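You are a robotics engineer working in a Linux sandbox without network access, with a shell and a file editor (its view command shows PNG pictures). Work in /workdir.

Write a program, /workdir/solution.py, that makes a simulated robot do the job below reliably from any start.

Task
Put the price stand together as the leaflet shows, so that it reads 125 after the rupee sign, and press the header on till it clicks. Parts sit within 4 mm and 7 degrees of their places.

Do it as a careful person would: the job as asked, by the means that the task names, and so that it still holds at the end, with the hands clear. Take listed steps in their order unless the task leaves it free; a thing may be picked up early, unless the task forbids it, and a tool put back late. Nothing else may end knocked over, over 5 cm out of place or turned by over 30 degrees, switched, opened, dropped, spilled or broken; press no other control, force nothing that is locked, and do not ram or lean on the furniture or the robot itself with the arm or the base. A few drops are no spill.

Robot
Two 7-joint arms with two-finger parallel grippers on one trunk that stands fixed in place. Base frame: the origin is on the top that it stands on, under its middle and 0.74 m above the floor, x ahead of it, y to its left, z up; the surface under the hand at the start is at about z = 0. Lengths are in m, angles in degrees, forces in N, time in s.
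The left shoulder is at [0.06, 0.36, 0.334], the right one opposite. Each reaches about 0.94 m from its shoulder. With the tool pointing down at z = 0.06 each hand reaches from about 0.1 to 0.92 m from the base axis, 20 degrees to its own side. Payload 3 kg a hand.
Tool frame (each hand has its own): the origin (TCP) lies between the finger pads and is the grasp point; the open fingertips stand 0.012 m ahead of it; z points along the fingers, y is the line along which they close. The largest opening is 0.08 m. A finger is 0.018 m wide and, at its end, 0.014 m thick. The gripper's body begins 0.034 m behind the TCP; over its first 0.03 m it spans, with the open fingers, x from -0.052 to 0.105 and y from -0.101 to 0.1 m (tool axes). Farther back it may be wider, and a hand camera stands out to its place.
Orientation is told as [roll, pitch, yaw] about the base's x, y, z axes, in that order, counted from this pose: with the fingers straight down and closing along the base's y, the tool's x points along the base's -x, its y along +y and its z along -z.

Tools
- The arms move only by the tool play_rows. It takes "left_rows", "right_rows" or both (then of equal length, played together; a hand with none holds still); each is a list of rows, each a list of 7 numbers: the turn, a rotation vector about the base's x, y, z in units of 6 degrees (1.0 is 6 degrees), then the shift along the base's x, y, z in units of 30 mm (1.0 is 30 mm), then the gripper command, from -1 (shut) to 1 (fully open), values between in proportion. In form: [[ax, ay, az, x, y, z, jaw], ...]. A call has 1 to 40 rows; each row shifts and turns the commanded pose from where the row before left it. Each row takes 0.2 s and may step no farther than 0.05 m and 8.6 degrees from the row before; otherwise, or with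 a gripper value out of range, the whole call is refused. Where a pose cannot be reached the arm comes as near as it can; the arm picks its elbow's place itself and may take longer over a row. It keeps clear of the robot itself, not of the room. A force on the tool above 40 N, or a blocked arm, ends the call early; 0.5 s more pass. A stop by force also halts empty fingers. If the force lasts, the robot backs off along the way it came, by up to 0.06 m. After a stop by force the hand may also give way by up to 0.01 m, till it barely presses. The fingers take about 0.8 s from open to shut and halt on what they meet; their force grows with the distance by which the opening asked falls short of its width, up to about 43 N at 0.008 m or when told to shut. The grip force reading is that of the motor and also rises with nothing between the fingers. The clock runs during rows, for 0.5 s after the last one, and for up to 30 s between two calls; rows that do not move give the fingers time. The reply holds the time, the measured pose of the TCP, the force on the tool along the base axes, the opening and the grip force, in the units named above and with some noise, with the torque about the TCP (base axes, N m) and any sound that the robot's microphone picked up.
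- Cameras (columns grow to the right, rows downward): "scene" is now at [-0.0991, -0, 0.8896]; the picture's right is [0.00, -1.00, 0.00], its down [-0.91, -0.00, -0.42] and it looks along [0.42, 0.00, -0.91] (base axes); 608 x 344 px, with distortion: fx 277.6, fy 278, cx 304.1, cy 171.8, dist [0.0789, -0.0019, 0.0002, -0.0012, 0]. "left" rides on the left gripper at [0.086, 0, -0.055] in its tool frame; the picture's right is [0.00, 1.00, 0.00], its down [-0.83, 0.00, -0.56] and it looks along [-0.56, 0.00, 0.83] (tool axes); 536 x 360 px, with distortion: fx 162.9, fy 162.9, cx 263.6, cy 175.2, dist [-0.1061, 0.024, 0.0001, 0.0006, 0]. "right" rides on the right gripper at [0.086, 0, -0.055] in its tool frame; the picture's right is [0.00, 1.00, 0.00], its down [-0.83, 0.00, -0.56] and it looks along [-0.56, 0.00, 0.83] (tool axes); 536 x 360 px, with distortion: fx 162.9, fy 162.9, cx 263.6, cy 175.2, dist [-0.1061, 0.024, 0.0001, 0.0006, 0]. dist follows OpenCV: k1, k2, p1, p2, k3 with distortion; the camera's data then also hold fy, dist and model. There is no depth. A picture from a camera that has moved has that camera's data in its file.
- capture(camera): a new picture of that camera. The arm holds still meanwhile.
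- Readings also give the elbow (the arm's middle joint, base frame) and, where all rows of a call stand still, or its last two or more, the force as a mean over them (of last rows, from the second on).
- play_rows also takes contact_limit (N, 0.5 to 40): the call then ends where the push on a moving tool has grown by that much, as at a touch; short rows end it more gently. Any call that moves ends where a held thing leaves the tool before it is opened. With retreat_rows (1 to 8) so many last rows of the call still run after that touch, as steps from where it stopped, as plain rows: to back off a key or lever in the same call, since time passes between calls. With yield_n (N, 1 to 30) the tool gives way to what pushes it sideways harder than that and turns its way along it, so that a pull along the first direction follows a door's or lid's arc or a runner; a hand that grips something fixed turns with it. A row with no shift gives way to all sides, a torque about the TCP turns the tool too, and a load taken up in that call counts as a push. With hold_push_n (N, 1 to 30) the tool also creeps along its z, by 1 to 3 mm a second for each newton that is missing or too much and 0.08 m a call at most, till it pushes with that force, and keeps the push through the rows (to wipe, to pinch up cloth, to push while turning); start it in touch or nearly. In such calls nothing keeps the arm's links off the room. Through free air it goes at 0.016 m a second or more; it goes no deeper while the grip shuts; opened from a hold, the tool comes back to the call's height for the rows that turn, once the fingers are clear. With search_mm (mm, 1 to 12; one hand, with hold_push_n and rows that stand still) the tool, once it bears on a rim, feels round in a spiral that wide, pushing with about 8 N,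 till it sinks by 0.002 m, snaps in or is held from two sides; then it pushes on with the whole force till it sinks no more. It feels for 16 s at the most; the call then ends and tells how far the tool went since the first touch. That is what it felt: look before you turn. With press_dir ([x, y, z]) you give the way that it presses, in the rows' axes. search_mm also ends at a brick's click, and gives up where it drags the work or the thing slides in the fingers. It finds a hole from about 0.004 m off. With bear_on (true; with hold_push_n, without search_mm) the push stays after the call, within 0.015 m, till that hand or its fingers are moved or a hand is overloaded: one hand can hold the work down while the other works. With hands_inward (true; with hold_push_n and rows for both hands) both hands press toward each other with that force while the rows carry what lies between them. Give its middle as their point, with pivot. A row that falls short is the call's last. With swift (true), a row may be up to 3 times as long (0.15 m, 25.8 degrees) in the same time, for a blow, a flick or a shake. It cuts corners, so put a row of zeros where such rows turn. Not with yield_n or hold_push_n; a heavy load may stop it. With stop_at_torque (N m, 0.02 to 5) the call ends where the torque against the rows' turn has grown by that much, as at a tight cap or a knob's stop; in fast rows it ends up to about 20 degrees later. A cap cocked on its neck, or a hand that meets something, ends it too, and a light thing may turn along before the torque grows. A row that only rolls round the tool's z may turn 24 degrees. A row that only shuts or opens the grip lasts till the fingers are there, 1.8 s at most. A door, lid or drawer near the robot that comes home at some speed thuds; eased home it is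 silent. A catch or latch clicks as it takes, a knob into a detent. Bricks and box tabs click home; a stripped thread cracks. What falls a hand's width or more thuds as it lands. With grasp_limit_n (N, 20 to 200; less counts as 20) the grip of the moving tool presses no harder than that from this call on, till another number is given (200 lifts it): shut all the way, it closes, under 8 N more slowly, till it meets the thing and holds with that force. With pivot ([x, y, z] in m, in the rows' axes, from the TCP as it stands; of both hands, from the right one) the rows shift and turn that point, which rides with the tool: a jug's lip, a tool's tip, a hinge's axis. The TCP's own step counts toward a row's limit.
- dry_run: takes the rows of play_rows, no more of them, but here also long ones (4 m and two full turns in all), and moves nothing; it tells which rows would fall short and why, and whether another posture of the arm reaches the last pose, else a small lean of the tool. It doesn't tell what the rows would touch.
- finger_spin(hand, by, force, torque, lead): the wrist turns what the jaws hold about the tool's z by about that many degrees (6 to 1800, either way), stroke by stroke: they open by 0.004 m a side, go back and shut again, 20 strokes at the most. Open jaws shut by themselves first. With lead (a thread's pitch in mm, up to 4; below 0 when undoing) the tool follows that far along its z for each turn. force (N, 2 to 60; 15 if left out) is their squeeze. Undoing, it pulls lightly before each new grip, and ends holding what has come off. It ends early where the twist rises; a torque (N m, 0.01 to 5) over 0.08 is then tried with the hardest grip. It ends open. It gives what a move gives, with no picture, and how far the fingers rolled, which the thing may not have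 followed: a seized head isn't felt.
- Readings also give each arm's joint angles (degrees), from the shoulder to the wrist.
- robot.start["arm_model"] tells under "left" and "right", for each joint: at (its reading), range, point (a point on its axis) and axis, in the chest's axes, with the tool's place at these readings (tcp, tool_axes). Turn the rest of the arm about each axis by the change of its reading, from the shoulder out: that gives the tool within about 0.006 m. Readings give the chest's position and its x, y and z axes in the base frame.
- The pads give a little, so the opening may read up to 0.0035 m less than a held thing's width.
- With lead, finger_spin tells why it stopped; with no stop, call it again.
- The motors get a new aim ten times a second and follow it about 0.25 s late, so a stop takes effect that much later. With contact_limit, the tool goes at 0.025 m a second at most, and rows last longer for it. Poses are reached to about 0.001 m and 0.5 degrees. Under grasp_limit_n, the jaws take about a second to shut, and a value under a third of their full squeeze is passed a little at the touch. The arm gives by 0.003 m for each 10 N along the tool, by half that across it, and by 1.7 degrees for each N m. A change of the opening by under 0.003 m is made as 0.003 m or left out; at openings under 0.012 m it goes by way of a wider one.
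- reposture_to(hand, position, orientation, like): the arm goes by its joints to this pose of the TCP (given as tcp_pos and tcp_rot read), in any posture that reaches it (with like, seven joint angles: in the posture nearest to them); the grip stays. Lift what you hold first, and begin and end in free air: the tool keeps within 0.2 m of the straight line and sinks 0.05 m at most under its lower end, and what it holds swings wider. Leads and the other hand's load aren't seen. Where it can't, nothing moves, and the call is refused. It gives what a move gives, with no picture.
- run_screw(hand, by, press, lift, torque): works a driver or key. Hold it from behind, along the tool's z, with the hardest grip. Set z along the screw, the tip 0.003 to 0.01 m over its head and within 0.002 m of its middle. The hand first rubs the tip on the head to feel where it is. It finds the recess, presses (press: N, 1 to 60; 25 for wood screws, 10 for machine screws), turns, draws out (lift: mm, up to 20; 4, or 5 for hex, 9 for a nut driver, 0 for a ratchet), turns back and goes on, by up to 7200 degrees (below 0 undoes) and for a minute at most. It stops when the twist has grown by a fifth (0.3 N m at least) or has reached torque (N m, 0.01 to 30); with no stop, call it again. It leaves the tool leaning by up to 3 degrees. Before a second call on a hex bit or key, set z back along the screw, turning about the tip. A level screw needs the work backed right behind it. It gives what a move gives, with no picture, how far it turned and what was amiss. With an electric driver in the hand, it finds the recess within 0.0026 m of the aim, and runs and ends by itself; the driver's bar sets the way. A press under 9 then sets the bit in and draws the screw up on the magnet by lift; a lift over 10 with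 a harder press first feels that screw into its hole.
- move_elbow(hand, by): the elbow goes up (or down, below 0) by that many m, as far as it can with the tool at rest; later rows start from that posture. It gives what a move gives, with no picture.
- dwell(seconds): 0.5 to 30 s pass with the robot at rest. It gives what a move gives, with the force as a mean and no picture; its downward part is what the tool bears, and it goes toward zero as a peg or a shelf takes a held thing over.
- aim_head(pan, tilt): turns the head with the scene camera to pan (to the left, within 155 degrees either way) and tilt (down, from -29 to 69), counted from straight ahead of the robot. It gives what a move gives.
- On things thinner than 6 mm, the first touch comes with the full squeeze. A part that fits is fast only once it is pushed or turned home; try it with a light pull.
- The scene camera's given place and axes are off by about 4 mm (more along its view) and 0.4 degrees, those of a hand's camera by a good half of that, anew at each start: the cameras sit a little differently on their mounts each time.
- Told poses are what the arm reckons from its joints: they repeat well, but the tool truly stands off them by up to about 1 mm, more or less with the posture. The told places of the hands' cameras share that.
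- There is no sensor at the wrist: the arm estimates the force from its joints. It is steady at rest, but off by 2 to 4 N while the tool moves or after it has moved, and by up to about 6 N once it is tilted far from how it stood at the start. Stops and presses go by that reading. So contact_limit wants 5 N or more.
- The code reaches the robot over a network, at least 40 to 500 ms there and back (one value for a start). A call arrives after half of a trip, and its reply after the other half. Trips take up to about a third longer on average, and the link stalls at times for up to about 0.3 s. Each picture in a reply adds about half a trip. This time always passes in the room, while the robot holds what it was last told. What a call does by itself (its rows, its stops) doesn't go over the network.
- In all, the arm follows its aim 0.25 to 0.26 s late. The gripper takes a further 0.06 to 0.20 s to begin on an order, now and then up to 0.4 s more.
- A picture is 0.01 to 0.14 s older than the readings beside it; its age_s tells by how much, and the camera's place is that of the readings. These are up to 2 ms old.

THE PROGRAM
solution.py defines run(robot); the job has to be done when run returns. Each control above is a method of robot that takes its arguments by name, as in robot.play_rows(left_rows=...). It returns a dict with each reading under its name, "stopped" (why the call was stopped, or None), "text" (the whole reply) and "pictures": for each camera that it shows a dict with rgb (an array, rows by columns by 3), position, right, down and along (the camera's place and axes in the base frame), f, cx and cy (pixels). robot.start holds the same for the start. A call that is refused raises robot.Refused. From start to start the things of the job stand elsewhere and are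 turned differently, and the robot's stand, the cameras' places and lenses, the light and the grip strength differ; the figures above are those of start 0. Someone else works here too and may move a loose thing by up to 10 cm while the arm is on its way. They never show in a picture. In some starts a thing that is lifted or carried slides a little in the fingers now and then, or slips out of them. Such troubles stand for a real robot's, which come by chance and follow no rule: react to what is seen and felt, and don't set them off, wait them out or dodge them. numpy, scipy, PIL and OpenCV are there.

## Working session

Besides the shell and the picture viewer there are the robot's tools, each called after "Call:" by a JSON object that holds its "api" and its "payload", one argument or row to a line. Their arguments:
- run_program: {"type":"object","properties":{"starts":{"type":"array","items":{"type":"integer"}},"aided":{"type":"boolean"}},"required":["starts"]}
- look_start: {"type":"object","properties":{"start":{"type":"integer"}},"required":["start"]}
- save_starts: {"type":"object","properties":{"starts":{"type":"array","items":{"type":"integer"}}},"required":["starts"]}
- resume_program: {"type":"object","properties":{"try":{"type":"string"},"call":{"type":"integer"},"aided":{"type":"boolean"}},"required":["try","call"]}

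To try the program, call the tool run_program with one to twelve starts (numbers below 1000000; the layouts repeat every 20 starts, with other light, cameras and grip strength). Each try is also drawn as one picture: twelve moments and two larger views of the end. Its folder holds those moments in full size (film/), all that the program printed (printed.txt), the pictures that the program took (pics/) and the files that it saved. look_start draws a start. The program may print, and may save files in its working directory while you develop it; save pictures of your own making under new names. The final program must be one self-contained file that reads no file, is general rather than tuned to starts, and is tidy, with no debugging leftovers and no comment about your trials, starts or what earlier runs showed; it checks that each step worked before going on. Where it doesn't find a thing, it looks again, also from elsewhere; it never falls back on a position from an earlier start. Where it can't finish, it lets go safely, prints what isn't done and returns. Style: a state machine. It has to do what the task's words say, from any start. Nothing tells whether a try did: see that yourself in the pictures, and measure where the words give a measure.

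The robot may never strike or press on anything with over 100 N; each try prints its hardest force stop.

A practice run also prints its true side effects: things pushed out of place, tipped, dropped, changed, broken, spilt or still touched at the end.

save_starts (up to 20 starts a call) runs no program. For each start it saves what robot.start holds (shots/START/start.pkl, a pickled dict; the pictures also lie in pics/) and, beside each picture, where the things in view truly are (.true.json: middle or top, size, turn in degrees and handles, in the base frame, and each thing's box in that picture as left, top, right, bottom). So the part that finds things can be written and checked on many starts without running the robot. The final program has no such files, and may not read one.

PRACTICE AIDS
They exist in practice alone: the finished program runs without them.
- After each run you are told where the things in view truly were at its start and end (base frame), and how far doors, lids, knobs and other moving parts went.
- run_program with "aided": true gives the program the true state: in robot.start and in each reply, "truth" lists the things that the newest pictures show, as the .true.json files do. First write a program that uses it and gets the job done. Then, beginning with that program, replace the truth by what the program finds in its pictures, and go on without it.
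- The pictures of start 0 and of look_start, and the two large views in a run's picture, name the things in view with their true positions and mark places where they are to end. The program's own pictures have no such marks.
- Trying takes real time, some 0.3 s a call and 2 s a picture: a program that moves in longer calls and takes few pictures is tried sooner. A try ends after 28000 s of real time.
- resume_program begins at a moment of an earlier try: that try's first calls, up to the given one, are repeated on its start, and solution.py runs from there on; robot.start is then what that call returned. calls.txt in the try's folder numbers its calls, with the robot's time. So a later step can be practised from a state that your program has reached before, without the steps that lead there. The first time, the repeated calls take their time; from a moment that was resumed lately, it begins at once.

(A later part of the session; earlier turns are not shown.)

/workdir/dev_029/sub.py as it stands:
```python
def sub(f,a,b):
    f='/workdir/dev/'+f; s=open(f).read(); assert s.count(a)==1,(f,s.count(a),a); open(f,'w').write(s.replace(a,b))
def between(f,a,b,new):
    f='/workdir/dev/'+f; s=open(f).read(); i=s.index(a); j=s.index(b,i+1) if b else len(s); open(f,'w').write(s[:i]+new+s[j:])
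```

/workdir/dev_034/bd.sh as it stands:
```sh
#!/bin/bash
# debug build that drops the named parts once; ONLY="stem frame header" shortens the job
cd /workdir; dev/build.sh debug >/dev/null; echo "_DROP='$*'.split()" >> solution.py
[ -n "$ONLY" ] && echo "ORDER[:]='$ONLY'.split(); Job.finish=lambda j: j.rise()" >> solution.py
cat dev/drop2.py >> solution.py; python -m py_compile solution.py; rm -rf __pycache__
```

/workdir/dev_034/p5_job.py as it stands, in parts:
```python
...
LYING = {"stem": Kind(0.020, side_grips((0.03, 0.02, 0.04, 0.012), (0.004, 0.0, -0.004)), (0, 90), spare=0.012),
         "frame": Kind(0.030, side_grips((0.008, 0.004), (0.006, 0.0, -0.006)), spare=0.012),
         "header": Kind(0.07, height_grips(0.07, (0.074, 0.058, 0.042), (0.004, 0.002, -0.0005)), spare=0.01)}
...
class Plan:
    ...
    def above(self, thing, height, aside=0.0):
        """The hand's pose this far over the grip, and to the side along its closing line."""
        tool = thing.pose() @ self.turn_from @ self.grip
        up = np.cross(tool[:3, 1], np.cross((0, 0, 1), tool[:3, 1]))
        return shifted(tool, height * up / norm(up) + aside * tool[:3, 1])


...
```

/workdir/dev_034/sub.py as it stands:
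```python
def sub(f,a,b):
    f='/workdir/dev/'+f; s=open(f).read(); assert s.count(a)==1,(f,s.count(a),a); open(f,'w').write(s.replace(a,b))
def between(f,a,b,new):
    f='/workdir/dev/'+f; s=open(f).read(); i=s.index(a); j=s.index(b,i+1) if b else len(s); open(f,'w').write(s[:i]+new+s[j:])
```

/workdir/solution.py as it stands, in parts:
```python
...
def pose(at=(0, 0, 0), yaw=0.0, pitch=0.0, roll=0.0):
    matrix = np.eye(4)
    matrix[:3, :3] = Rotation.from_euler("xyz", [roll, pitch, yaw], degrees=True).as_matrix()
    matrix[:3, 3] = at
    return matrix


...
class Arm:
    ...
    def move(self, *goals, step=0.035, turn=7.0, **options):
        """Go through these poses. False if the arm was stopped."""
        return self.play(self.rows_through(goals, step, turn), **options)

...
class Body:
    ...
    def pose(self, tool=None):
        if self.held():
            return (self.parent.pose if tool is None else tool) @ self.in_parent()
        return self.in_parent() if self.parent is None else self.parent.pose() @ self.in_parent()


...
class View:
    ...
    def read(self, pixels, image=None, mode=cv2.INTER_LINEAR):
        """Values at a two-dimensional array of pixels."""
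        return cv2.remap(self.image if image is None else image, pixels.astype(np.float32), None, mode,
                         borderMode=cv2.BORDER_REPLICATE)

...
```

```bash
cd /workdir; sed -n 400,939p dev/p5_job.py
```

```text
                onward = [above]
            else:
                place = kind.place() @ plan.turn_to @ plan.grip
                onward = [above, self.gate(above), self.gate(place), shifted(place, (0, 0, 0.06)), place]
            if self.arm.can_follow(self.gate(above), above, *margin, *onward):
                return plan
        return None

    def outlook(self, names):
        """The cost of each of these steps in turn for the better arm, with some reach to spare."""
        costs = []
        with unchanged(self.bodies):
            for name in names:
                part, kind = self.parts[name], self.kinds[name]
                if part.known() and part.parent is not None:
                    costs.append(min(self.least_cost(arm, part, kind, most_strain=0.98)
                                     for arm in (self.arm, self.idle)))
                part.put(kind.carrier, kind.seat, IN_SOCKET)
        return np.array(costs)

    def rated_shifts(self, root, names):
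        """The ways to move a thing over the table, each with the costs of these steps afterwards, the best first."""
        others = [(body, body.pose()) for body in self.roots if body is not root and body.known()]
        others += self.fixtures()
        deepest = max(root.pose()[0, 3], self.leaflet()[0, 3] - 0.055)
        rated = []
        for shift in SHIFTS:
            place, far = shifted(root.pose(), shift), norm(self.slid[root] + shift) > MOST_SHIFT
            allowed = place[0, 3] <= deepest if root is self.foot else not far
            if allowed and all(gap(root, shifted(root.pose(), share * shift), *other)
                               >= min(0.008, gap(root, root.pose(), *other)) for other in others for share in (0.5, 1)):
                with unchanged([root]):
                    root.put(None, place, ON_TABLE)
                    costs = self.outlook(names)
                rated.append((costs.sum() + 20 * norm(shift) + far, costs, shift))
        return [entry[1:] for entry in sorted(rated, key=lambda entry: entry[0])]

    def ways_out(self):
        """Free ways to drag the fallen part, first those after which it is easiest to grip and has most room."""
        part, kind, start, rated = self.part, LYING[self.todo[0]], self.part.pose(), []
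        others = self.fixtures() + self.studs() + [(LEAFLET, self.leaflet())]
        others += [(body, body.pose()) for body in self.scene() if body is not part]
        for angle, length in itertools.product(range(0, 360, 30), (0.014, 0.027, 0.05, 0.09)):
            shift = length * pose(yaw=heading(self.homes[part][0].pose()) + angle)[:3, 0]
            gaps = np.array([[gap(part, shifted(start, share * shift), *other) for other in others]
                             for share in (0, 0.1, 0.3, 0.6, 1)])
            if (gaps >= np.where(gaps[0] < 0.002, gaps[0] - 0.005, 0.001)).all():
                with unchanged([part]):
                    part.put(None, shifted(start, shift), ASTRAY)
                    plan = self.first_in_reach(part, kind)
                    cost = min(plan.cost if plan else NO_WAY, 2 + self.least_cost(self.idle, part, kind))
                rated.append((cost + np.exp(-gaps[-1] / 0.04).sum(), shift))
        return [shift for _, shift in sorted(rated, key=lambda entry: entry[0])]

    def ways_to_drag(self):
        """Start and end poses for shut fingers on top of the fallen part, first those well clear of the arms."""
        part, rated = self.part, []
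        size = np.ptp(corners(part.hull), axis=(0, 1))
        for (rank, shift), off_centre in itertools.product(enumerate(self.ways_out()[:3]), (0, 0.38, -0.38)):
            touch = carry(part.pose() @ part.middle, off_centre * size * (size == size.max())) + (0, 0, 0.2)
            touch[2] -= min(0.2, cast(touch, np.array([(0, 0, -1.0)]), [(part.pose(), part.hull)])[0][0])
            for yaw, lean in itertools.product(range(0, 360, 30), span(30, 15)):
                start = hand_pose(touch, yaw, lean) @ pose((-0.008 * np.sign(lean), 0, -0.012))
                path = start, shifted(start, shift)
                free = min(self.base_room(tool @ pose((0, 0, -back))) for tool in path for back in (0, 0.12))
                if free > 0.075 and all(self.arm.strain(tool) < 1 and self.fits(tool) for tool in path):
                    rated.append((0.02 * rank + abs(off_centre) / 20 + abs(lean) / 2000 - min(free, 0.14), path))
        return (path for _, path in sorted(rated, key=lambda entry: entry[0])
                if all(self.room(tool, 0, [part]) > 0.002 for tool in path))

    # ---- gripping and pushing

    def look_down(self, thing, kind, plan):
        """Come down toward a grip, looking on the way. False if the thing is not where it was."""
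        root = thing.chain()[-1]
        self.arm.set_opening(max(0.06, kind.thickness + 0.026))
        self.views = []
        self.look(self.gate(plan.above(thing, 0.045)))
        if root in self.roots and not self.still_there(root):
            return False
        aside = max((0.03, -0.03), key=lambda aside: self.base_room(plan.above(thing, 0.06, aside)))
        self.look(self.clear_of(plan.above(thing, 0.06, aside)), self.clear_of(plan.above(thing, 0.035)))
        if not self.still_there(root):
            return False
        return bool(self.other_hand) or support(self.views[-2:], thing, self.scene()) >= thing.least_support

    def take_hold(self, thing, kind, plan):
        """Come down on a thing and grip it. False if it was not there to be gripped."""
        if not self.look_down(thing, kind, plan):
            return False
        self.arm.grip(kind.opening)
        goal = plan.above(thing, 0)
        if kind in LYING.values():      # on till the fingertips touch what the part lies on
            if self.arm.move(plan.above(thing, 0.005), step=0.005, contact_limit=8):
                self.arm.move(plan.above(thing, -0.005), step=0.001, contact_limit=6)
            down = self.arm.pose[2, 3] < goal[2, 3] + 0.0035
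        else:
            down = self.arm.move(goal, step=0.005, contact_limit=8) and self.home_in(goal, (0, 0, 0), 0.6 * MM)
        if not down:
            self.arm.go(plan.above(thing, 0.04))
            return False
        self.arm.grip(0)
        if abs(self.arm.width - kind.thickness) > 0.003:
            self.let_go(kind)
            return False
        return True

    def count_as_held(self):
        """The pads have centred the part between them; along them it lies as it was seen."""
        seen = inv(self.plan.above(self.part, 0)) @ self.arm.pose
        grip = self.plan.grip @ nudge(difference(pose(), seen) * (1, 0, 1, 0, 1, 0))
        self.gripped = inv(grip)
        self.part.put(self.arm, self.gripped, IN_FINGERS, grip[:3, 3])
        self.arm.laden, self.pressed_home = True, False

    def let_go(self, kind):
        self.arm.laden = False
        self.arm.grip(kind.opening - 0.004)
        self.arm.go(shifted(self.arm.pose, (0, 0, 0.04)), step=0.01)

    def shift_thing(self, root, shift):
        """Carry the bare foot by its socket, or drag a holder by a part that stands in it. False if out of reach."""
        handles = [root] if root is self.foot else [part for part in self.family(root) if part is not root]
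        lift = np.array([0, 0, 0.012 if root is self.foot else 0.0])
        for handle in sorted(handles, key=lambda part: abs(np.cross(difference(root.pose(), part.pose())[:3], shift)[2])):
            kind = FOOT if handle is root else self.kinds["1" if handle in self.tiles else handle.name]
            plan = self.first_in_reach(handle, kind, shift)
            if plan:
                if self.take_hold(handle, kind, plan):
                    start = self.arm.pose
                    if self.arm.move(shifted(start, lift), step=0.002):
                        self.arm.move(shifted(self.arm.pose, shift), step=0.002, contact_limit=15)
                        self.arm.move(shifted(self.arm.pose, -1.1 * lift), step=0.002)
                    moved = difference(start, self.arm.pose)[:3] * (1, 1, 0)
                    root.put(None, shifted(root.pose(), moved), ON_TABLE)
                    self.slid[root] = self.slid[root] + moved
                    self.dead_ends.clear()
                    self.let_go(kind)
                return True
        return False

    def push_down(self, stages, force):
        """Along the seat's axis, by stages of (length, step), till the force has grown by so much."""
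        down, rows = -self.kind.place()[:3, 2], []
        for length, step in stages:
            count = max(1, int(np.ceil(length / step)))
            rows += [self.arm.row(np.r_[down * max(length, 0) / count, 0, 0, 0])] * count
        self.arm.play(rows, contact_limit=force)

    def draw_out(self):
        """Lift the held part along the seat's axis till it is well over the rim."""
        length = self.kind.depth + 0.02 - self.height_over_seat()
        self.arm.go(shifted(self.arm.pose, length * self.kind.place()[:3, 2]), step=0.005)

    # ---- the states; each returns the next

    def begin(self):
        self.arm.draw_in()
        self.idle.park()
        self.arm.reach_in()
        return self.survey

    def swap_arms(self):
        self.count("changing hands", 12)
        self.rise()
        self.arm.park()
        self.arm, self.idle = self.idle, self.arm
        self.arm.reach_in()
        return self.survey

    def survey(self):
        """Find the foot and the holder that is needed next, from further look-outs if need be."""
        self.count("looking round", 20)
        self.rise()
        needed = [self.foot] + ([] if self.load() or self.astray() else [self.source()])
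        if not self.load():
            self.arm.set_opening(0.08)
        self.views = []
        across = -self.arm.sign
        for look_outs in LOOK_OUTS:
            self.look(*[hand_pose((x, 0.03 + across * y, TRAVEL + 0.02), across * yaw) for x, y, yaw in look_outs])
            if self.track(*needed):
                for root in self.roots:
                    if not root.known():
                        self.locate(root)
                return self.carry if self.load() else self.choose
        if self.load():
            raise Trouble("the foot was not found")
        return self.swap_arms

    def read_tiles(self):
        """Tell the tiles in the holder apart."""
        self.count("reading the tiles", 4)
        scores = self.signs_on(self.tiles)
        if scores is None:
            return self.swap_arms
        names = {list(SIGNS)[sign]: self.tiles[row] for row, sign in zip(*linear_sum_assignment(-scores))
                 if scores[row, sign] > 0.6}
        if any(name not in names for name in POCKETS):
            return self.survey
        for name, tile in names.items():
            tile.name = name
        self.parts.update(names)
        return self.choose

    def arrange(self):
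        """Move the bare foot if some part could not be brought to it where it stands."""
        blocked = (self.outlook(ORDER) == NO_WAY).sum() if self.todo == ORDER else 0
        if blocked and self.count("placing the foot", 12) < 7:
            shifts = [shift for costs, shift in self.rated_shifts(self.foot, ORDER)
                      if (costs == NO_WAY).sum() < blocked]
            if shifts:
                return self.survey if any(self.shift_thing(self.foot, shift) for shift in shifts[:3]) else self.swap_arms
        self.arranged_for = self.foot.pose()
        return self.choose

    def choose(self):
        """Settle on an arm and a grip for the next part."""
        if not self.tiles_read():
            return self.read_tiles
        if self.arranged_for is None or distance(self.arranged_for, self.foot.pose()) > 0.01:
            return self.arrange
        if not self.source().known():
            return self.search if self.astray() else self.swap_arms
        self.count("planning", 24)
        self.rise()
        ways = [(self.kind, self.pick)] + [(LYING[self.todo[0]], self.take_up)] * self.astray()
        for kind, state in ways:
            own, other = (NO_WAY if (arm, kind) in self.dead_ends else self.least_cost(arm, self.part, kind)
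                          for arm in (self.arm, self.idle))
            if other < NO_WAY and (own == NO_WAY or other + 1.2 < own):
                return self.swap_arms
            self.plan = self.first_in_reach(self.part, kind) if own < NO_WAY else None
            if self.plan:
                self.way = kind
                return state
            self.dead_ends.add((self.arm, kind))
            if other < NO_WAY:
                return self.swap_arms
        return self.drag if self.astray() else self.make_room

    def make_room(self):
        """Slide the holder a little, to where an arm can take the next part."""
        self.count("making room", 6)
        holder, name = self.source(), self.todo[0]
        for_other_arm = []
        for _, shift in self.rated_shifts(holder, [name])[:12]:
            with unchanged([holder]):
                holder.put(None, shifted(holder.pose(), 0.85 * shift), ON_TABLE)
                helps = self.first_in_reach(self.part, self.kind) is not None
                if self.least_cost(self.idle, self.part, self.kind) < NO_WAY:
                    for_other_arm.append(shift)
            if helps and self.shift_thing(holder, shift):
                return self.survey
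        if not for_other_arm:
            raise Trouble("no arm can reach the next part")
        return self.survey if self.idle.parked and self.shift_thing(holder, for_other_arm[0]) else self.swap_arms

    def pick(self):
        """Grip the part from above: in its holder, where it has landed or, to press it again, in its seat."""
        attempt, astray = self.count("picking up", 8), self.astray()
        seated = self.part.parent is self.kind.carrier
        if not self.take_hold(self.part, self.kind, self.plan):
            return self.search if astray or (attempt % 2 == 0 and not seated) else self.survey
        self.count_as_held()
        if seated:
            return self.press
        self.note_grip(astray)
        self.arm.go(shifted(self.arm.pose, (0, 0, 0.025)), step=0.005)
        return self.carry

    def carry(self):
        self.rise()
        seated = self.over_seat(0)
        if not self.arm.can_follow(self.gate(seated), seated):
            return self.put_back
        self.arm.go(self.gate(seated), step=0.025)
        self.views = []
        self.look()
        return self.align if self.still_there(self.foot) else self.survey

    def align(self):
        """Look at the part and its seat together: from both sides, then from just over the rim."""
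        self.count("lining up", 2 * len(AIMS))
        mouth = self.kind.depth
        for height, aside in ((0.03, 0.03), (0.022, -0.03)):
            self.look(self.clear_of(self.over_seat(mouth + height, aside)))
            if not self.still_there(self.foot):
                return self.survey
        self.arm.go(self.clear_of(self.over_seat(mouth + 0.022)))
        free = self.arm.move(self.over_seat(mouth + 0.007), step=0.004, contact_limit=6)
        self.look()
        if not self.still_there(self.foot):
            return self.survey
        if free and len(self.views) >= 3:
            return self.insert
        self.draw_out()
        return self.align

    def insert(self):
        """Feed the part in gently. If it lands on the rim, look again and try the next aim."""
        mouth, attempt = self.kind.depth, self.count("fitting the part", len(AIMS))
        goal = self.over_seat(mouth + 0.003, *AIMS[attempt - 1])
        self.arm.sounds.clear()
        if self.home_in(goal, self.part.in_parent()[:3, 3], 0.25 * MM):
            self.push_down([(0.008, 0.001), (mouth - 0.008, 0.003), (0.009, 0.001)], 6)
        if self.todo[0] == "stem" and abs(self.height_over_seat() - mouth) < 0.004:
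            self.arm.play([self.arm.row(np.zeros(6))] * 3, hold_push_n=10, search_mm=3, press_dir=[0, 0, -1])
        if self.height_over_seat() > 2.5 * MM:
            self.views = []
            self.look()
        if self.height_over_seat() < mouth - 0.005:
            return self.press
        self.draw_out()
        return self.align

    def press(self):
        """Push the part home: the header till it clicks, the others till they stand on the floor of their seats."""
        clips = self.todo[0] == "header"

        def home():
            if clips:
                return any("snap" in sound or "click" in sound for sound in self.arm.sounds)
            return self.height_over_seat() < 2.5 * MM

        for k, force in enumerate(self.kind.pushes):
            if not home() or (k == 0 and self.part not in self.tiles):
                self.push_down([(max(self.height_over_seat(), 0) + 0.004 + 0.0005 * force, 0.001)], force)
        self.pressed_home = home() or (clips and self.height_over_seat() < 1.0 * MM)
        if self.pressed_home:
            return self.release
        self.draw_out()
        self.views = []
        return self.align

    def release(self):
        self.let_go(self.kind)
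        return self.check

    def check(self):
        """See that the part sits in its place."""
        part, kind = self.part, self.kind
        part.put(kind.carrier, kind.seat, IN_POCKET if part in self.tiles else IN_SOCKET)
        self.arm.set_opening(0.07)
        start, front = self.arm.pose, kind.place()[:3, 0]
        self.views = []
        self.look(*[self.clear_of(shifted(start, aside * front)) for aside in (0.035, -0.04)])
        if not self.track(self.foot):
            self.look(self.gate(start))
            if not self.track(self.foot):
                raise Trouble("the stand is no longer in view")
        rises = np.arange(-2, kind.depth / MM + 5, 0.5) * MM
        scores = sum(scan(view, part, self.scene(), kind.seat, -rises)[0] for view in self.views) / len(self.views)
        rise = rises[np.argmax(scores + 0.08 * (rises < 1.5 * MM))]
        part.put(kind.carrier, kind.seat @ pose((0, 0, rise * (rise > 2.5 * MM))), part.play)
        self.track(self.foot)
        if support(self.views, part, self.scene()) < part.least_support:
            return self.search
        if rise > 2.5 * MM or not self.pressed_home:
            self.plan.turn_from = self.plan.turn_to
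            return self.pick
        self.todo.pop(0)
        self.dead_ends.clear()
        return self.choose if self.todo else self.finish

    def lost(self):
        """The part has left the fingers: it may have sunk into its seat, or else it has fallen."""
        self.count("holding on to the part", 4)
        place = self.part.pose()
        self.part.put(None, place, ASTRAY)
        self.let_go(self.kind)
        return self.check if norm((inv(self.kind.place()) @ place)[:2, 3]) < 0.004 else self.search

    def search(self):
        """Look all round for a part that has fallen or is not where it should be."""
        attempt, part = self.count("finding the part", 8), self.part
        if part.known():
            self.last_seen = part.pose()
        part.put(None, None, ASTRAY)
        self.dead_ends.clear()
        self.arm.set_opening(0.08)
        self.rise()
        scatter, aside = SEARCHES[(attempt - 1) % len(SEARCHES)]
        circles = (self.circle(self.last_seen[:3, 3] + np.multiply(share, aside)) for share in (1, 0.5, 0))
        tools = next((tools for tools in circles if len(tools) >= 3), None)
        if tools is None:
            return self.swap_arms
        self.views = []
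        self.look(self.gate(tools[0]), *tools)
        self.rise()
        for root in self.roots:
            if root.known() and norm(difference(root.pose(), self.last_seen)[:2]) < 0.2:
                self.track(root)
        part.put(*self.homes[part])
        at_home = trial(self.views, part, self.scene(), part.seat, part.play, (2, 1.5))[0] if part.known() else 0
        if at_home < 0.8:
            part.put(None, None, ASTRAY)
            quality, place = find_fallen(self.views, part, self.scene(), self.last_seen, scatter)
            if at_home > max(part.least_support + 0.12, quality - 0.12):
                part.put(*self.homes[part])
            elif quality > part.least_support + 0.15:
                part.put(None, place, ASTRAY, part.middle[:3, 3])
        return self.choose

    def drag(self):
        """The fallen part cannot be gripped where it lies: press the shut fingers on it and draw it out."""
        self.count("dragging the fallen part", 10)
        self.rise()
        part, paths = self.part, itertools.islice(self.ways_to_drag(), 50)
        path = next((path for path in paths if self.arm.can_follow(self.gate(path[0]), *path)), None)
        if path is None:
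            self.dead_ends.add((self.arm, "drag"))
            return self.clear_away if (self.idle, "drag") in self.dead_ends else self.swap_arms
        plan, shift = Plan(inv(part.pose()) @ path[0], 0, 0, 0), difference(*path)[:3]
        if self.look_down(part, self.kind, plan):
            self.arm.grip(0)
            self.arm.move(plan.above(part, 0.012), step=0.005, contact_limit=8)
            if not self.arm.move(plan.above(part, -0.012), step=0.001, contact_limit=6):
                self.arm.move(*[self.arm.pose] * 6, shifted(self.arm.pose, shift), step=0.003, hold_push_n=8,
                              press_dir=[0, 0, -1])
                part.put(None, shifted(part.pose(), shift), ASTRAY)
                self.counts.pop((len(self.todo), "finding the part"), None)
            self.arm.go(shifted(self.arm.pose, (0, 0, 0.04)), step=0.01)
        return self.search

    def clear_away(self):
        """Slide the holder away from the fallen part, to give the hand room."""
        attempt, holder = self.count("making room by the fallen part", 3), self.homes[self.part][0]
        shifts = sorted((shift for _, shift in self.rated_shifts(holder, [])),
                        key=lambda shift: -distance(shifted(holder.pose(), shift), self.part.pose()))
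        if any(self.shift_thing(holder, shift) for shift in shifts[:4]):
            return self.search
        if attempt > 1:
            raise Trouble("the fallen part is out of reach")
        return self.swap_arms

    def take_up(self):
        """Grip the lying part from the side and hold it out, upright, to the other hand."""
        attempt = self.count("taking up the fallen part", 6)
        if not self.take_hold(self.part, LYING[self.todo[0]], self.plan):
            return self.search if attempt % 2 else self.drag
        self.count_as_held()
        self.taken_up = self.arm.pose, self.plan.grip, self.gripped
        self.arm.go(shifted(self.arm.pose, (0, 0, 0.025)), step=0.005)
        self.rise()
        self.arm.draw_in()
        self.arm.go(*self.arm.offering(self.plan.grip))
        self.hold_out(self.arm.pose, self.gripped, self.arm.width)
        self.arm, self.idle = self.idle, self.arm
        self.arm.unpark()
        self.rise()
        return self.take_over

    def take_over(self):
        """Take the part from the other hand. A tile that lay on its face may turn out to be upside down."""
        part, (picked_at, grip, gripped) = self.part, self.taken_up
        if part in self.tiles and grip[0, 2] < 0:
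            scores = self.signs_on([part])
            if scores is not None and scores[0, list(SIGNS).index(part.name)] < 0.6:
                self.taken_up = picked_at, grip, gripped @ part.middle @ pose(roll=180) @ inv(part.middle)
                return self.lay_back
        self.plan = self.first_in_reach(part, self.kind)
        if not (self.plan and any(self.take_hold(part, self.kind, self.plan) for _ in range(2))):
            return self.lay_back
        self.count_as_held()
        self.idle.laden, self.other_hand = False, []
        self.idle.grip(self.idle.width + 0.02)
        self.idle.go(self.idle.pose @ pose((0, 0, -0.09)), step=0.015)
        self.idle.go(self.idle.offering(grip)[0])
        self.idle.park()
        self.note_grip(True)
        return self.carry

    def lay_back(self):
        """The hand that holds the part out lays it down where it took it."""
        picked_at, grip, gripped = self.taken_up
        self.rise()
        self.arm.park()
        self.arm, self.idle, self.other_hand = self.idle, self.arm, []
        self.part.put(self.arm, gripped, IN_FINGERS)
        self.arm.go(self.arm.offering(grip)[0], self.gate(picked_at), shifted(picked_at, (0, 0, 0.025)))
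        self.arm.move(picked_at, step=0.003, contact_limit=6)
        self.part.put(None, self.part.pose(), ASTRAY, self.part.middle[:3, 3])
        self.let_go(LYING[self.todo[0]])
        return self.choose

    def back_off(self):
        self.count("getting clear", 3)
        if self.way and self.astray() and not self.load():
            self.dead_ends.add((self.arm, self.way))
        self.arm.move(shifted(self.arm.pose, (0, 0, 0.03)), step=0.01)
        return self.lay_back if self.other_hand else self.survey

    def put_back(self):
        """Stand the held part back in its holder."""
        holder, seat, play = self.homes[self.part]
        tools = [holder.pose() @ seat @ self.plan.turn_from @ pose((*aim, 0)) @ inv(self.part.in_parent())
                 for aim in AIMS[:9]]
        self.rise()
        self.arm.go(self.gate(tools[0]))
        for tool in tools:
            self.arm.go(shifted(tool, (0, 0, 0.03)))
            self.arm.move(shifted(tool, (0, 0, -0.003)), step=0.003, contact_limit=6)
            if self.arm.pose[2, 3] < tool[2, 3] + 0.003:
                break
        self.part.put(holder, seat, play)
        self.let_go(self.kind)
        return self.survey

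    def give_up(self):
        if self.other_hand:
            self.lay_back()
        elif self.load():
            self.put_back()
        self.rise()

    def finish(self):
        """Read the stand from the front, and leave it with the hands clear."""
        self.rise()
        scores = self.signs_on([self.parts[name] for name in POCKETS])
        if scores is not None:
            print("The stand reads:", " ".join(list(SIGNS)[row.argmax()] if row.max() > 0.5 else "?" for row in scores))


def run(robot):
    job = Job(robot)
    state, failed = job.begin, False
    while state:
        try:
            state = state()
        except (Slipped, Bumped, Trouble, robot.Refused) as trouble:
            if failed or not job.todo:
                return
            if isinstance(trouble, Slipped):
                state = job.lost
            elif isinstance(trouble, Bumped):
                state = job.back_off
            else:
                print(f"Not done: {', '.join(job.todo)} ({trouble})")
                state, failed = job.give_up, True
```

```bash
cd /workdir; cat dev/calls.py dev/pics.py dev/drop2.py dev/debug.py; ls runs | tail -20; python dev/calls.py 034_start142 145 160
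```

```text
"""calls.py RUN_startN from to"""
import pickle,sys,numpy as np
c=pickle.load(open(f'/workdir/runs/{sys.argv[1]}/rec.pkl','rb'))['calls']
for i in range(int(sys.argv[2])-1,int(sys.argv[3])):
    n,k,r=c[i]
    if n=='capture': continue
    if isinstance(r,str): print(i+1,n,r[:150]); continue
    h=k.get('hand') or ('left' if 'left_rows' in k else 'right')
    if n=='dry_run': print(i+1,'dry',r['text'].split('(')[-1][:110]); continue
    print(i+1,n[:4],h[0],{a[:7]:(b if 'rows' not in a else len(b)) for a,b in k.items() if a not in('hand','like')}, r.get(h+'_tcp_pos'),r.get(h+'_tcp_rot'),'F',r.get(h+'_contact_force'),'w',r.get(h+'_width'),[round(q) for q in r.get(h+'_joint angles')] if len(sys.argv)>4 else '',(r.get('stopped') or '')[:60 if n=='play_rows' else 200])
"""pics.py RUN call..: the pictures taken at or before these calls (call:count), upside down"""
import sys,glob,pickle,os,cv2,numpy as np
ims=[]
for a in sys.argv[1:]:
    if '_' in a:
        f=sorted(glob.glob(f'/workdir/runs/*{a}*/rec.pkl'))[-1]; calls=pickle.load(open(f,'rb'))['calls']
        P=[p for p in sorted(glob.glob(f[:-7]+'pics/*.png'),key=lambda n:int(os.path.basename(n).split('_')[0])) if not os.path.basename(p).startswith('000_')]
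        idx=[i+1 for i,c in enumerate(calls) if c[0]=='capture']; continue
    c,n=(list(map(int,a.split(':')))+[1])[:2]; k=sum(i<=c for i in idx)
    for j in range(k-n,k):
        im=cv2.imread(P[j])[:290][::-1,::-1]; im=np.clip(im*(230/np.percentile(im,99.5)),0,255).astype(np.uint8).copy(); cv2.putText(im,str(idx[j]),(5,18),0,.6,(0,255,0),2); ims.append(im)
while len(ims)%3: ims.append(ims[0]*0)
cv2.imwrite('/tmp/a.png',np.vstack([np.hstack(ims[i:i+3]) for i in range(0,len(ims),3)]))

# dev: let parts go on the first lift, to practise the recovery
_carry=Job.carry
def _dropping(j):
    if not hasattr(j,'_todrop'):
        j._rng=np.random.default_rng(int(abs(j.robot.start['pictures']['left']['rgb'].sum())))
        j._todrop=[n if n!='tile' else str(j._rng.choice(list(POCKETS))) for n in _DROP]
    if j.todo[0] in j._todrop:
        j._todrop.remove(j.todo[0]); r=j._rng
        j.arm.go(shifted(j.arm.pose,(r.uniform(0,.008),r.uniform(-.003,.003),r.uniform(.05,.16))))
        j.arm.laden=False; j.arm.grip(0.08); j.robot.log('DROP',j.todo[0]); raise Slipped()
    return _carry(j)
_dropping.__name__='carry'; Job.carry=_dropping


# ======================= DEV ONLY =======================
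import pickle, time, traceback, re as _re
np.set_printoptions(precision=2, suppress=True, linewidth=200)
_NAMES={'foot':'price stand foot','stem':'square stem','frame':'price frame','header':'offer header','rupee':'rupee sign tile','1':'figure one tile','2':'figure two tile','5':'figure five tile','3':'figure three tile','7':'figure seven tile','parts holder':'parts holder','tile holder':'tile holder'}
U=np.array([1e3,1e3,1e3,57.3,57.3,57.3])
class _Rec:
    def __init__(s,robot):
        s._r=robot; s.start=robot.start; s.Refused=robot.Refused; s.calls=[]; s.truth={}; s.t=0; s.f=open('log.txt','w')
    def log(s,*a): print('%3d %6.1f'%(len(s.calls),s.t),*a,file=s.f,flush=True)
    def __getattr__(s,name):
        def call(**kw):
            try: r=getattr(s._r,name)(**kw)
            except s.Refused as e:
                s.calls.append((name,kw,'REFUSED '+str(e))); s.log('   REFUSED',name,e); raise
            s.calls.append((name,kw,r)); s.t=r.get('t',s.t)
            if name=='capture' and r.get('truth'):
                t=r['truth']; s.truth={x['name']:x for x in (t['things'] if isinstance(t,dict) else t)}
            extra=[l for l in r['text'].split('\n') if not _re.match(r'(t|left_[\w ]+|right_[\w ]+|chest [\w]+|head pan, tilt|truth):',l) and 'joints allow' not in l and not l.startswith('stops so far')]
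            extra=[l.replace('the force on the tool changed by as much as was asked','touch').split('; the commanded pose now lies')[0] for l in extra]
            if name=='dry_run':
                if 'every row' not in r['text']: s.log('   dry',_re.sub(r'; another.*|.*fall short: row [\d, ]*','',r['text'].replace('\n',' '))[:90])
            elif name!='capture' and ((r['stopped'] and 'contact_limit' not in kw) or any('touch' not in l for l in extra)): s.log('   !!',name,{k:v for k,v in kw.items() if 'rows' not in k},'STOP' if r['stopped'] else '',' | '.join(extra)[:260])
            return r
        return call
def _wrap(cls,name,after=None,before=None):
    f=getattr(cls,name)
    def g(self,*a,**k):
        if before: before(self,*a)
        r=f(self,*a,**k)
        if after: after(self,r,*a)
        return r
    g.__name__=name; setattr(cls,name,g)
def _off(job,b):
    t=job.robot.truth.get(_NAMES.get(b.name))
    if not t: return ''
    P=b.pose(); c=carry(P,[0,0,b.height/2])
    return 'T%s/%.1f/t%s'%(((c-t['centre'])*1e3).round(1),wrap(heading(P)-t['yaw']-90,90),t['tilt'])
def _track(job,r,*roots):
    sc=job.scene(); out=[]
    show=list(roots)+([job.part] if job.todo and job.todo[0] in job.parts else [])+([job.kind.carrier] if job.todo and job.foot in roots else [])
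    for b in dict.fromkeys(show):
        if b.known(): out.append('%s s%.2f %s %s'%(b.name[:6],support(job.views,b,sc),'' if b.parent is None else (b.error*U).round(1),_off(job,b)))
    job.robot.log('  track',r,len(job.views),' ; '.join(out))
    if _HOOK: _HOOK(job,roots)
_HOOK=None
_wrap(Job,'track',_track)
_wrap(Job,'home_in',lambda j,r,goal,tip,*a: j.robot.log('  home_in',r,(difference(goal@pose(tip),j.arm.pose@pose(tip))*U).round(2),'F',j.arm.force))
_wrap(Job,'push_down',lambda j,r,st,force: j.robot.log('  pushed',force,'h=%.2f'%(j.height_over_seat()*1e3),'over mouth %.2f'%((j.height_over_seat()-j.kind.depth)*1e3),'F',j.arm.force))
_fs=Job.follow_slide
_le=Arm.lift_elbow
def _lift(a):
    e=a.elbow; _le(a)
    if a.elbow is not e: a.robot.log('  elbow',a.side[0],e,a.elbow)
Arm.lift_elbow=_lift
def _follow(j):
    a=j.part.in_parent(); s=j.part.seat; _fs(j)
    if j.part.seat is not s: j.robot.log('  SLIDE',j.part.name,(difference(a,j.part.in_parent())*U).round(1),_off(j,j.part))
Job.follow_slide=_follow
_wrap(Job,'note_grip',lambda j,r,p: j.robot.log('  noted',(difference(j._g,j.gripped)*U).round(1),_off(j,j.part),'s%.2f'%support(j.views,j.part,j.scene())),before=lambda j,p: setattr(j,'_g',j.gripped))
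_wrap(Job,'shift_thing',lambda j,r,root,shift: j.robot.log('  slide',root.name,(shift*1e3).round(),r,(j.slid[root]*1e3).round()))
_wrap(Job,'outlook',lambda j,r,names: j.robot.log('  outlook',r) if len(names)>1 and not any(f.name=='rated_shifts' for f in traceback.extract_stack()) else None)
_su=support
def support(views,body,scene):
    r=_su(views,body,scene); f=traceback.extract_stack()[-2]
    if f.name in('check','look_down'): views[0].arm.robot.log('  seen',f.name,body.name,'%.2f'%r,'z %.1f'%(body.seat[2,3]*1e3))
    return r
_tr=trial
def trial(views,body,scene,seat,play,reaches):
    r=_tr(views,body,scene,seat,play,reaches)
    if r[0]<0.8 and not any(f.name in('find_fallen','locate_held_out') for f in traceback.extract_stack()): views[0].arm.robot.log('  trial',body.name,'%.2f'%r[0],(r[1][:3,3]*1e3).round(1))
    return r
_wrap(Arm,'grip',lambda a,r,w: a.robot.log('  grip',round(w,3),a.width,'F',a.force))
_wrap(Job,'first_in_reach',lambda j,r,b,*a: any(f.name=='ways_out' for f in traceback.extract_stack()) or j.robot.log('  plan',j.arm.side[0],b.name,r and 'c%.1f %s y%d l%d %d>%d'%(r.cost,(r.grip[:3,3]*1e3).round(),round(heading(r.grip@FINGERS_DOWN)),round(np.degrees(np.arcsin(-r.grip[2,0]))),round(heading(r.turn_from)),round(heading(r.turn_to)))))
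_rs=read_sign
def read_sign(views,tile,scene):
    m=_rs(views,tile,scene); views[0].arm.robot.log('  sign',list(SIGNS)[m.argmax()],np.sort(m)[-2:].round(2)); return m
def _diff(j):
    t=j.robot.truth
    try: T=lambda b:(carry(b.pose(),[0,0,b.height/2])-t[_NAMES[b.name]]['centre'])*1e3; d=T(j.part)-T(j.kind.carrier)
    except KeyError: return '?'
    fw=-j.arm.pose[:3,0]*(1,1,0); fw/=norm(fw); return (np.array([fw,np.cross([0,0,1],fw),[0,0,1]])@d).round(1)
for _n in [n for n in 'begin swap_arms survey read_tiles choose make_room pick lost carry align insert press release check arrange back_off finish put_back give_up search drag clear_away take_up take_over lay_back'.split() if hasattr(Job,n)]:
    def _b(j,*a,_n=_n):
        h=' h=%.1f F=%s w=%.1f'%(j.height_over_seat()*1e3,j.arm.force,j.arm.width*1e3) if j.load() and j.todo else ''
        j.robot.log(_n.upper(),j.todo[:1],j.arm.side[0],h,'D %s mount %s'%(_diff(j),(j.arm.mount_error*U).round(2)) if _n in('insert',) else '')
    _wrap(Job,_n,before=_b)
_run=run
def run(robot):
    rec=_Rec(robot); t0=time.time()
    try: _run(rec)
    except Exception:
        rec.log(traceback.format_exc()); print("CRASH",traceback.format_exc().splitlines()[-1][:80])
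    finally:
        rec.log('END cpu %.0f'%(time.time()-t0))
        if type(robot).__name__!='Fake':
            for c in rec.calls:
                if isinstance(c[2],dict):
                    for p in c[2].get('pictures',{}).values(): p['rgb']=int(p['rgb'].sum())
            pickle.dump(dict(start=rec.start,calls=rec.calls),open('rec.pkl','wb'))
_ff=find_fallen
def find_fallen(views,body,scene,near,scatter):
    q,P=_ff(views,body,scene,near,scatter); rb=views[0].arm.robot; t=rb.truth.get(_NAMES[body.name])
    rb.log('  found q%.2f'%q,None if P is None else ((P@body.middle)[:3,3]*1e3).round(1),None if P is None else 'tilt %d up%d'%(np.degrees(np.arccos(P[2,2])),P[2,0]<0),'truth',t and (t['centre'],t['tilt']))
    return q,P
_wrap(Job,'take_hold',lambda j,r,thing,kind,plan: j.robot.log('  hold',r,(difference(thing.pose()@plan.turn_from@plan.grip,j.arm.pose)*U).round(1),'w%.1f'%(j.arm.width*1e3)) if thing.parent is None else None)
_wrap(Job,'ways_out',lambda j,r: j.robot.log('  ways',[[int(v) for v in s[:2]*1e3] for s in r[:4]]))
030_start177
031_start140
032_start140
032_start151
032_start152
032_start171
033_start140
033_start142
033_start143
033_start145
033_start146
033_start171
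034_start140
034_start142
034_start143
034_start145
034_start149
034_start155
034_start158
034_start171
146 play r {'right_r': 8} [0.3665, 0.266, 0.2491] [0.0, 0.0, -164.5] F [-0.1, 0.6, 0.2] w 0.0796  
148 play r {'right_r': 2} [0.3664, 0.2657, 0.3007] [-0.1, 0.1, -164.7] F [1.3, 0.0, -0.7] w 0.0796  
149 dry every row is in reach
150 play r {'right_r': 4} [0.3278, 0.2544, 0.2995] [-0.1, -18.2, 176.8] F [1.5, 1.5, 1.3] w 0.0595  
152 play r {'right_r': 6} [0.3261, 0.2252, 0.0985] [-0.1, -18.3, 177.0] F [1.0, 1.6, 0.9] w 0.0595  
154 play r {'right_r': 2} [0.3281, 0.2535, 0.073] [0.2, -18.4, 176.9] F [1.6, 0.3, 0.7] w 0.0595  
156 play r {'right_r': 1} [0.3279, 0.2534, 0.0731] [0.1, -18.3, 176.9] F [1.3, 0.9, 0.7] w 0.0416  
157 play r {'right_r': 6, 'contact': 8} [0.3276, 0.2542, 0.0557] [0.1, -18.4, 176.9] F [0.0, 1.2, 1.1] w 0.0416  stopped in row 5 (right hand): the force on the tool changed
158 play r {'right_r': 1} [0.3267, 0.253, 0.078] [0.1, -18.3, 176.9] F [1.3, 0.5, -0.1] w 0.0416  
159 play r {'right_r': 7} [0.3281, 0.2531, 0.3] [0.1, -18.3, 176.9] F [1.5, 0.6, -0.1] w 0.0796  
160 dry every row is in reach
```

```bash
cd /workdir; python dev/pics.py 034_start142 155:6; ls runs/034_start142; grep -n "found\|hold\|plan" runs/034_start142/log.txt | tail -30 | cut -c1-200
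```

```text
calls.txt
film
film.png
log.txt
pics
printed.txt
rec.pkl
solution.py
5: 14   22.5   trial tile holder 0.38 [212.5 250.5  -0.1]
6: 14   22.5   trial tile holder 0.49 [299.7 240.    0.8]
8: 14   22.5   trial parts holder 0.28 [226.5 192.6   0. ]
40: 49   65.0   plan r stem None
42: 50   65.0   plan r stem c0.3 [ 0.  0. 73.] y90 l0 90>90
43: 51   65.0   plan r header c1.0 [  0. -40.  50.] y90 l0 0>0
51: 65   89.1   slide parts holder [42.  0.  0.] True [41. -0.  0.]
55: 75  101.2   plan r stem c0.0 [ 0.  0. 73.] y90 l0 90>90
84:114  162.6   plan r frame c0.1 [ 0.  0. 68.] y90 l0 0>0
101:148  199.6   found q0.93 [297.3 256.1  46.5] tilt 63 up0 truth ([0.298, 0.256, 0.048], 64)
103:149  199.6   plan r frame c1.4 [ 6. -0.  8.] y180 l82 0>0
108:158  224.6   hold False [-1.  -0.6 39.2 -0.1 -0.1 -0.1] w41.6
112:177  245.7   found q0.94 [297.3 255.9  46.9] tilt 63 up0 truth ([0.298, 0.256, 0.048], 64)
114:178  245.7   plan r frame c1.4 [ 6. -0.  8.] y180 l82 0>0
119:187  271.2   hold False [-0.7 -0.7 39.9 -0.  -0.1  0.2] w41.6
130:219  338.9   plan r frame c1.4 [ 6. -0.  8.] y180 l82 0>0
135:228  349.9   hold False [ 0.1 -1.  39.5 -0.1 -0.1 -0.1] w41.6
139:247  371.4   found q0.96 [297.9 256.   46.6] tilt 63 up0 truth ([0.298, 0.256, 0.048], 64)
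141:248  371.4   plan r frame c1.4 [ 6. -0.  8.] y180 l82 0>0
146:257  395.3   hold False [-0.5 -0.7 40.5 -0.1 -0.1 -0. ] w41.6
157:289  461.5   plan r frame c1.4 [ 6. -0.  8.] y180 l82 0>0
162:298  472.1   hold False [-0.5 -0.7 40.4  0.   0.2  0. ] w41.6
166:314  490.6   found q0.95 [297.2 256.   47. ] tilt 63 up0 truth ([0.298, 0.256, 0.048], 64)
168:315  490.6   plan r frame c1.4 [ 6. -0.  8.] y180 l82 0>0
173:324  515.9   hold False [-1.1 -1.  39.6  0.3 -0.3 -0.4] w41.6
184:356  582.6   plan r frame c1.4 [ 6. -0.  8.] y180 l82 0>0
```

View /tmp/a.png

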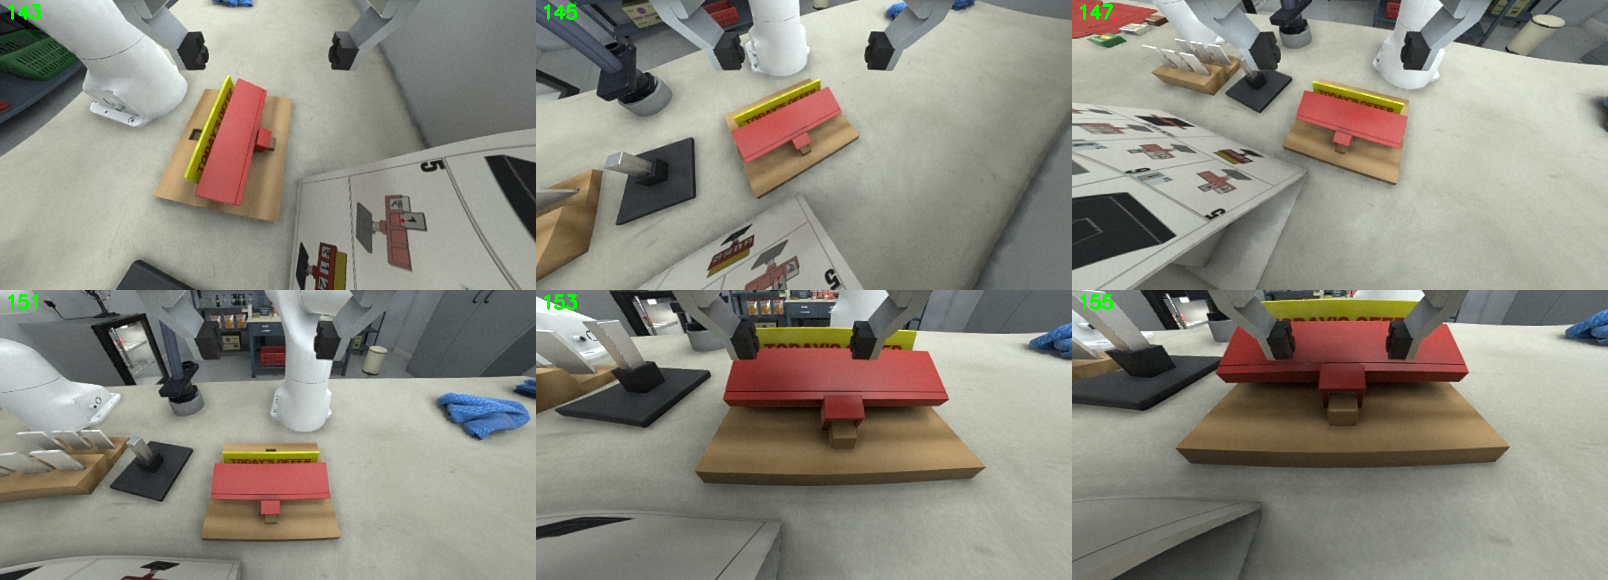

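```bash
cd /workdir; cat > /tmp/e.py <<'EOF'
exec(open('/workdir/dev/sub.py').read())
sub('p5_job.py','''        if kind in LYING.values():      # on till the fingertips touch what the part lies on
            if self.arm.move(plan.above(thing, 0.005), step=0.005, contact_limit=8):
                self.arm.move(plan.above(thing, -0.005), step=0.001, contact_limit=6)
''','''        if kind in LYING.values():      # along the fingers, till their tips touch what the part lies on
            far, near, beyond = (goal @ pose((0, 0, ahead)) for ahead in (-0.027, -0.005, 0.005))
            if self.arm.move(far, near, step=0.005, contact_limit=8):
                self.arm.move(beyond, step=0.001, contact_limit=6)
''')
EOF
python /tmp/e.py; ONLY="stem frame header" dev/bd.sh frame header; tail -22 solution.py | head -5
```

```text
_ff=find_fallen
def find_fallen(views,body,scene,near,scatter):
    q,P=_ff(views,body,scene,near,scatter); rb=views[0].arm.robot; t=rb.truth.get(_NAMES[body.name])
    rb.log('  found q%.2f'%q,None if P is None else ((P@body.middle)[:3,3]*1e3).round(1),None if P is None else 'tilt %d up%d'%(np.degrees(np.arccos(P[2,2])),P[2,0]<0),'truth',t and (t['centre'],t['tilt']))
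    return q,P
```

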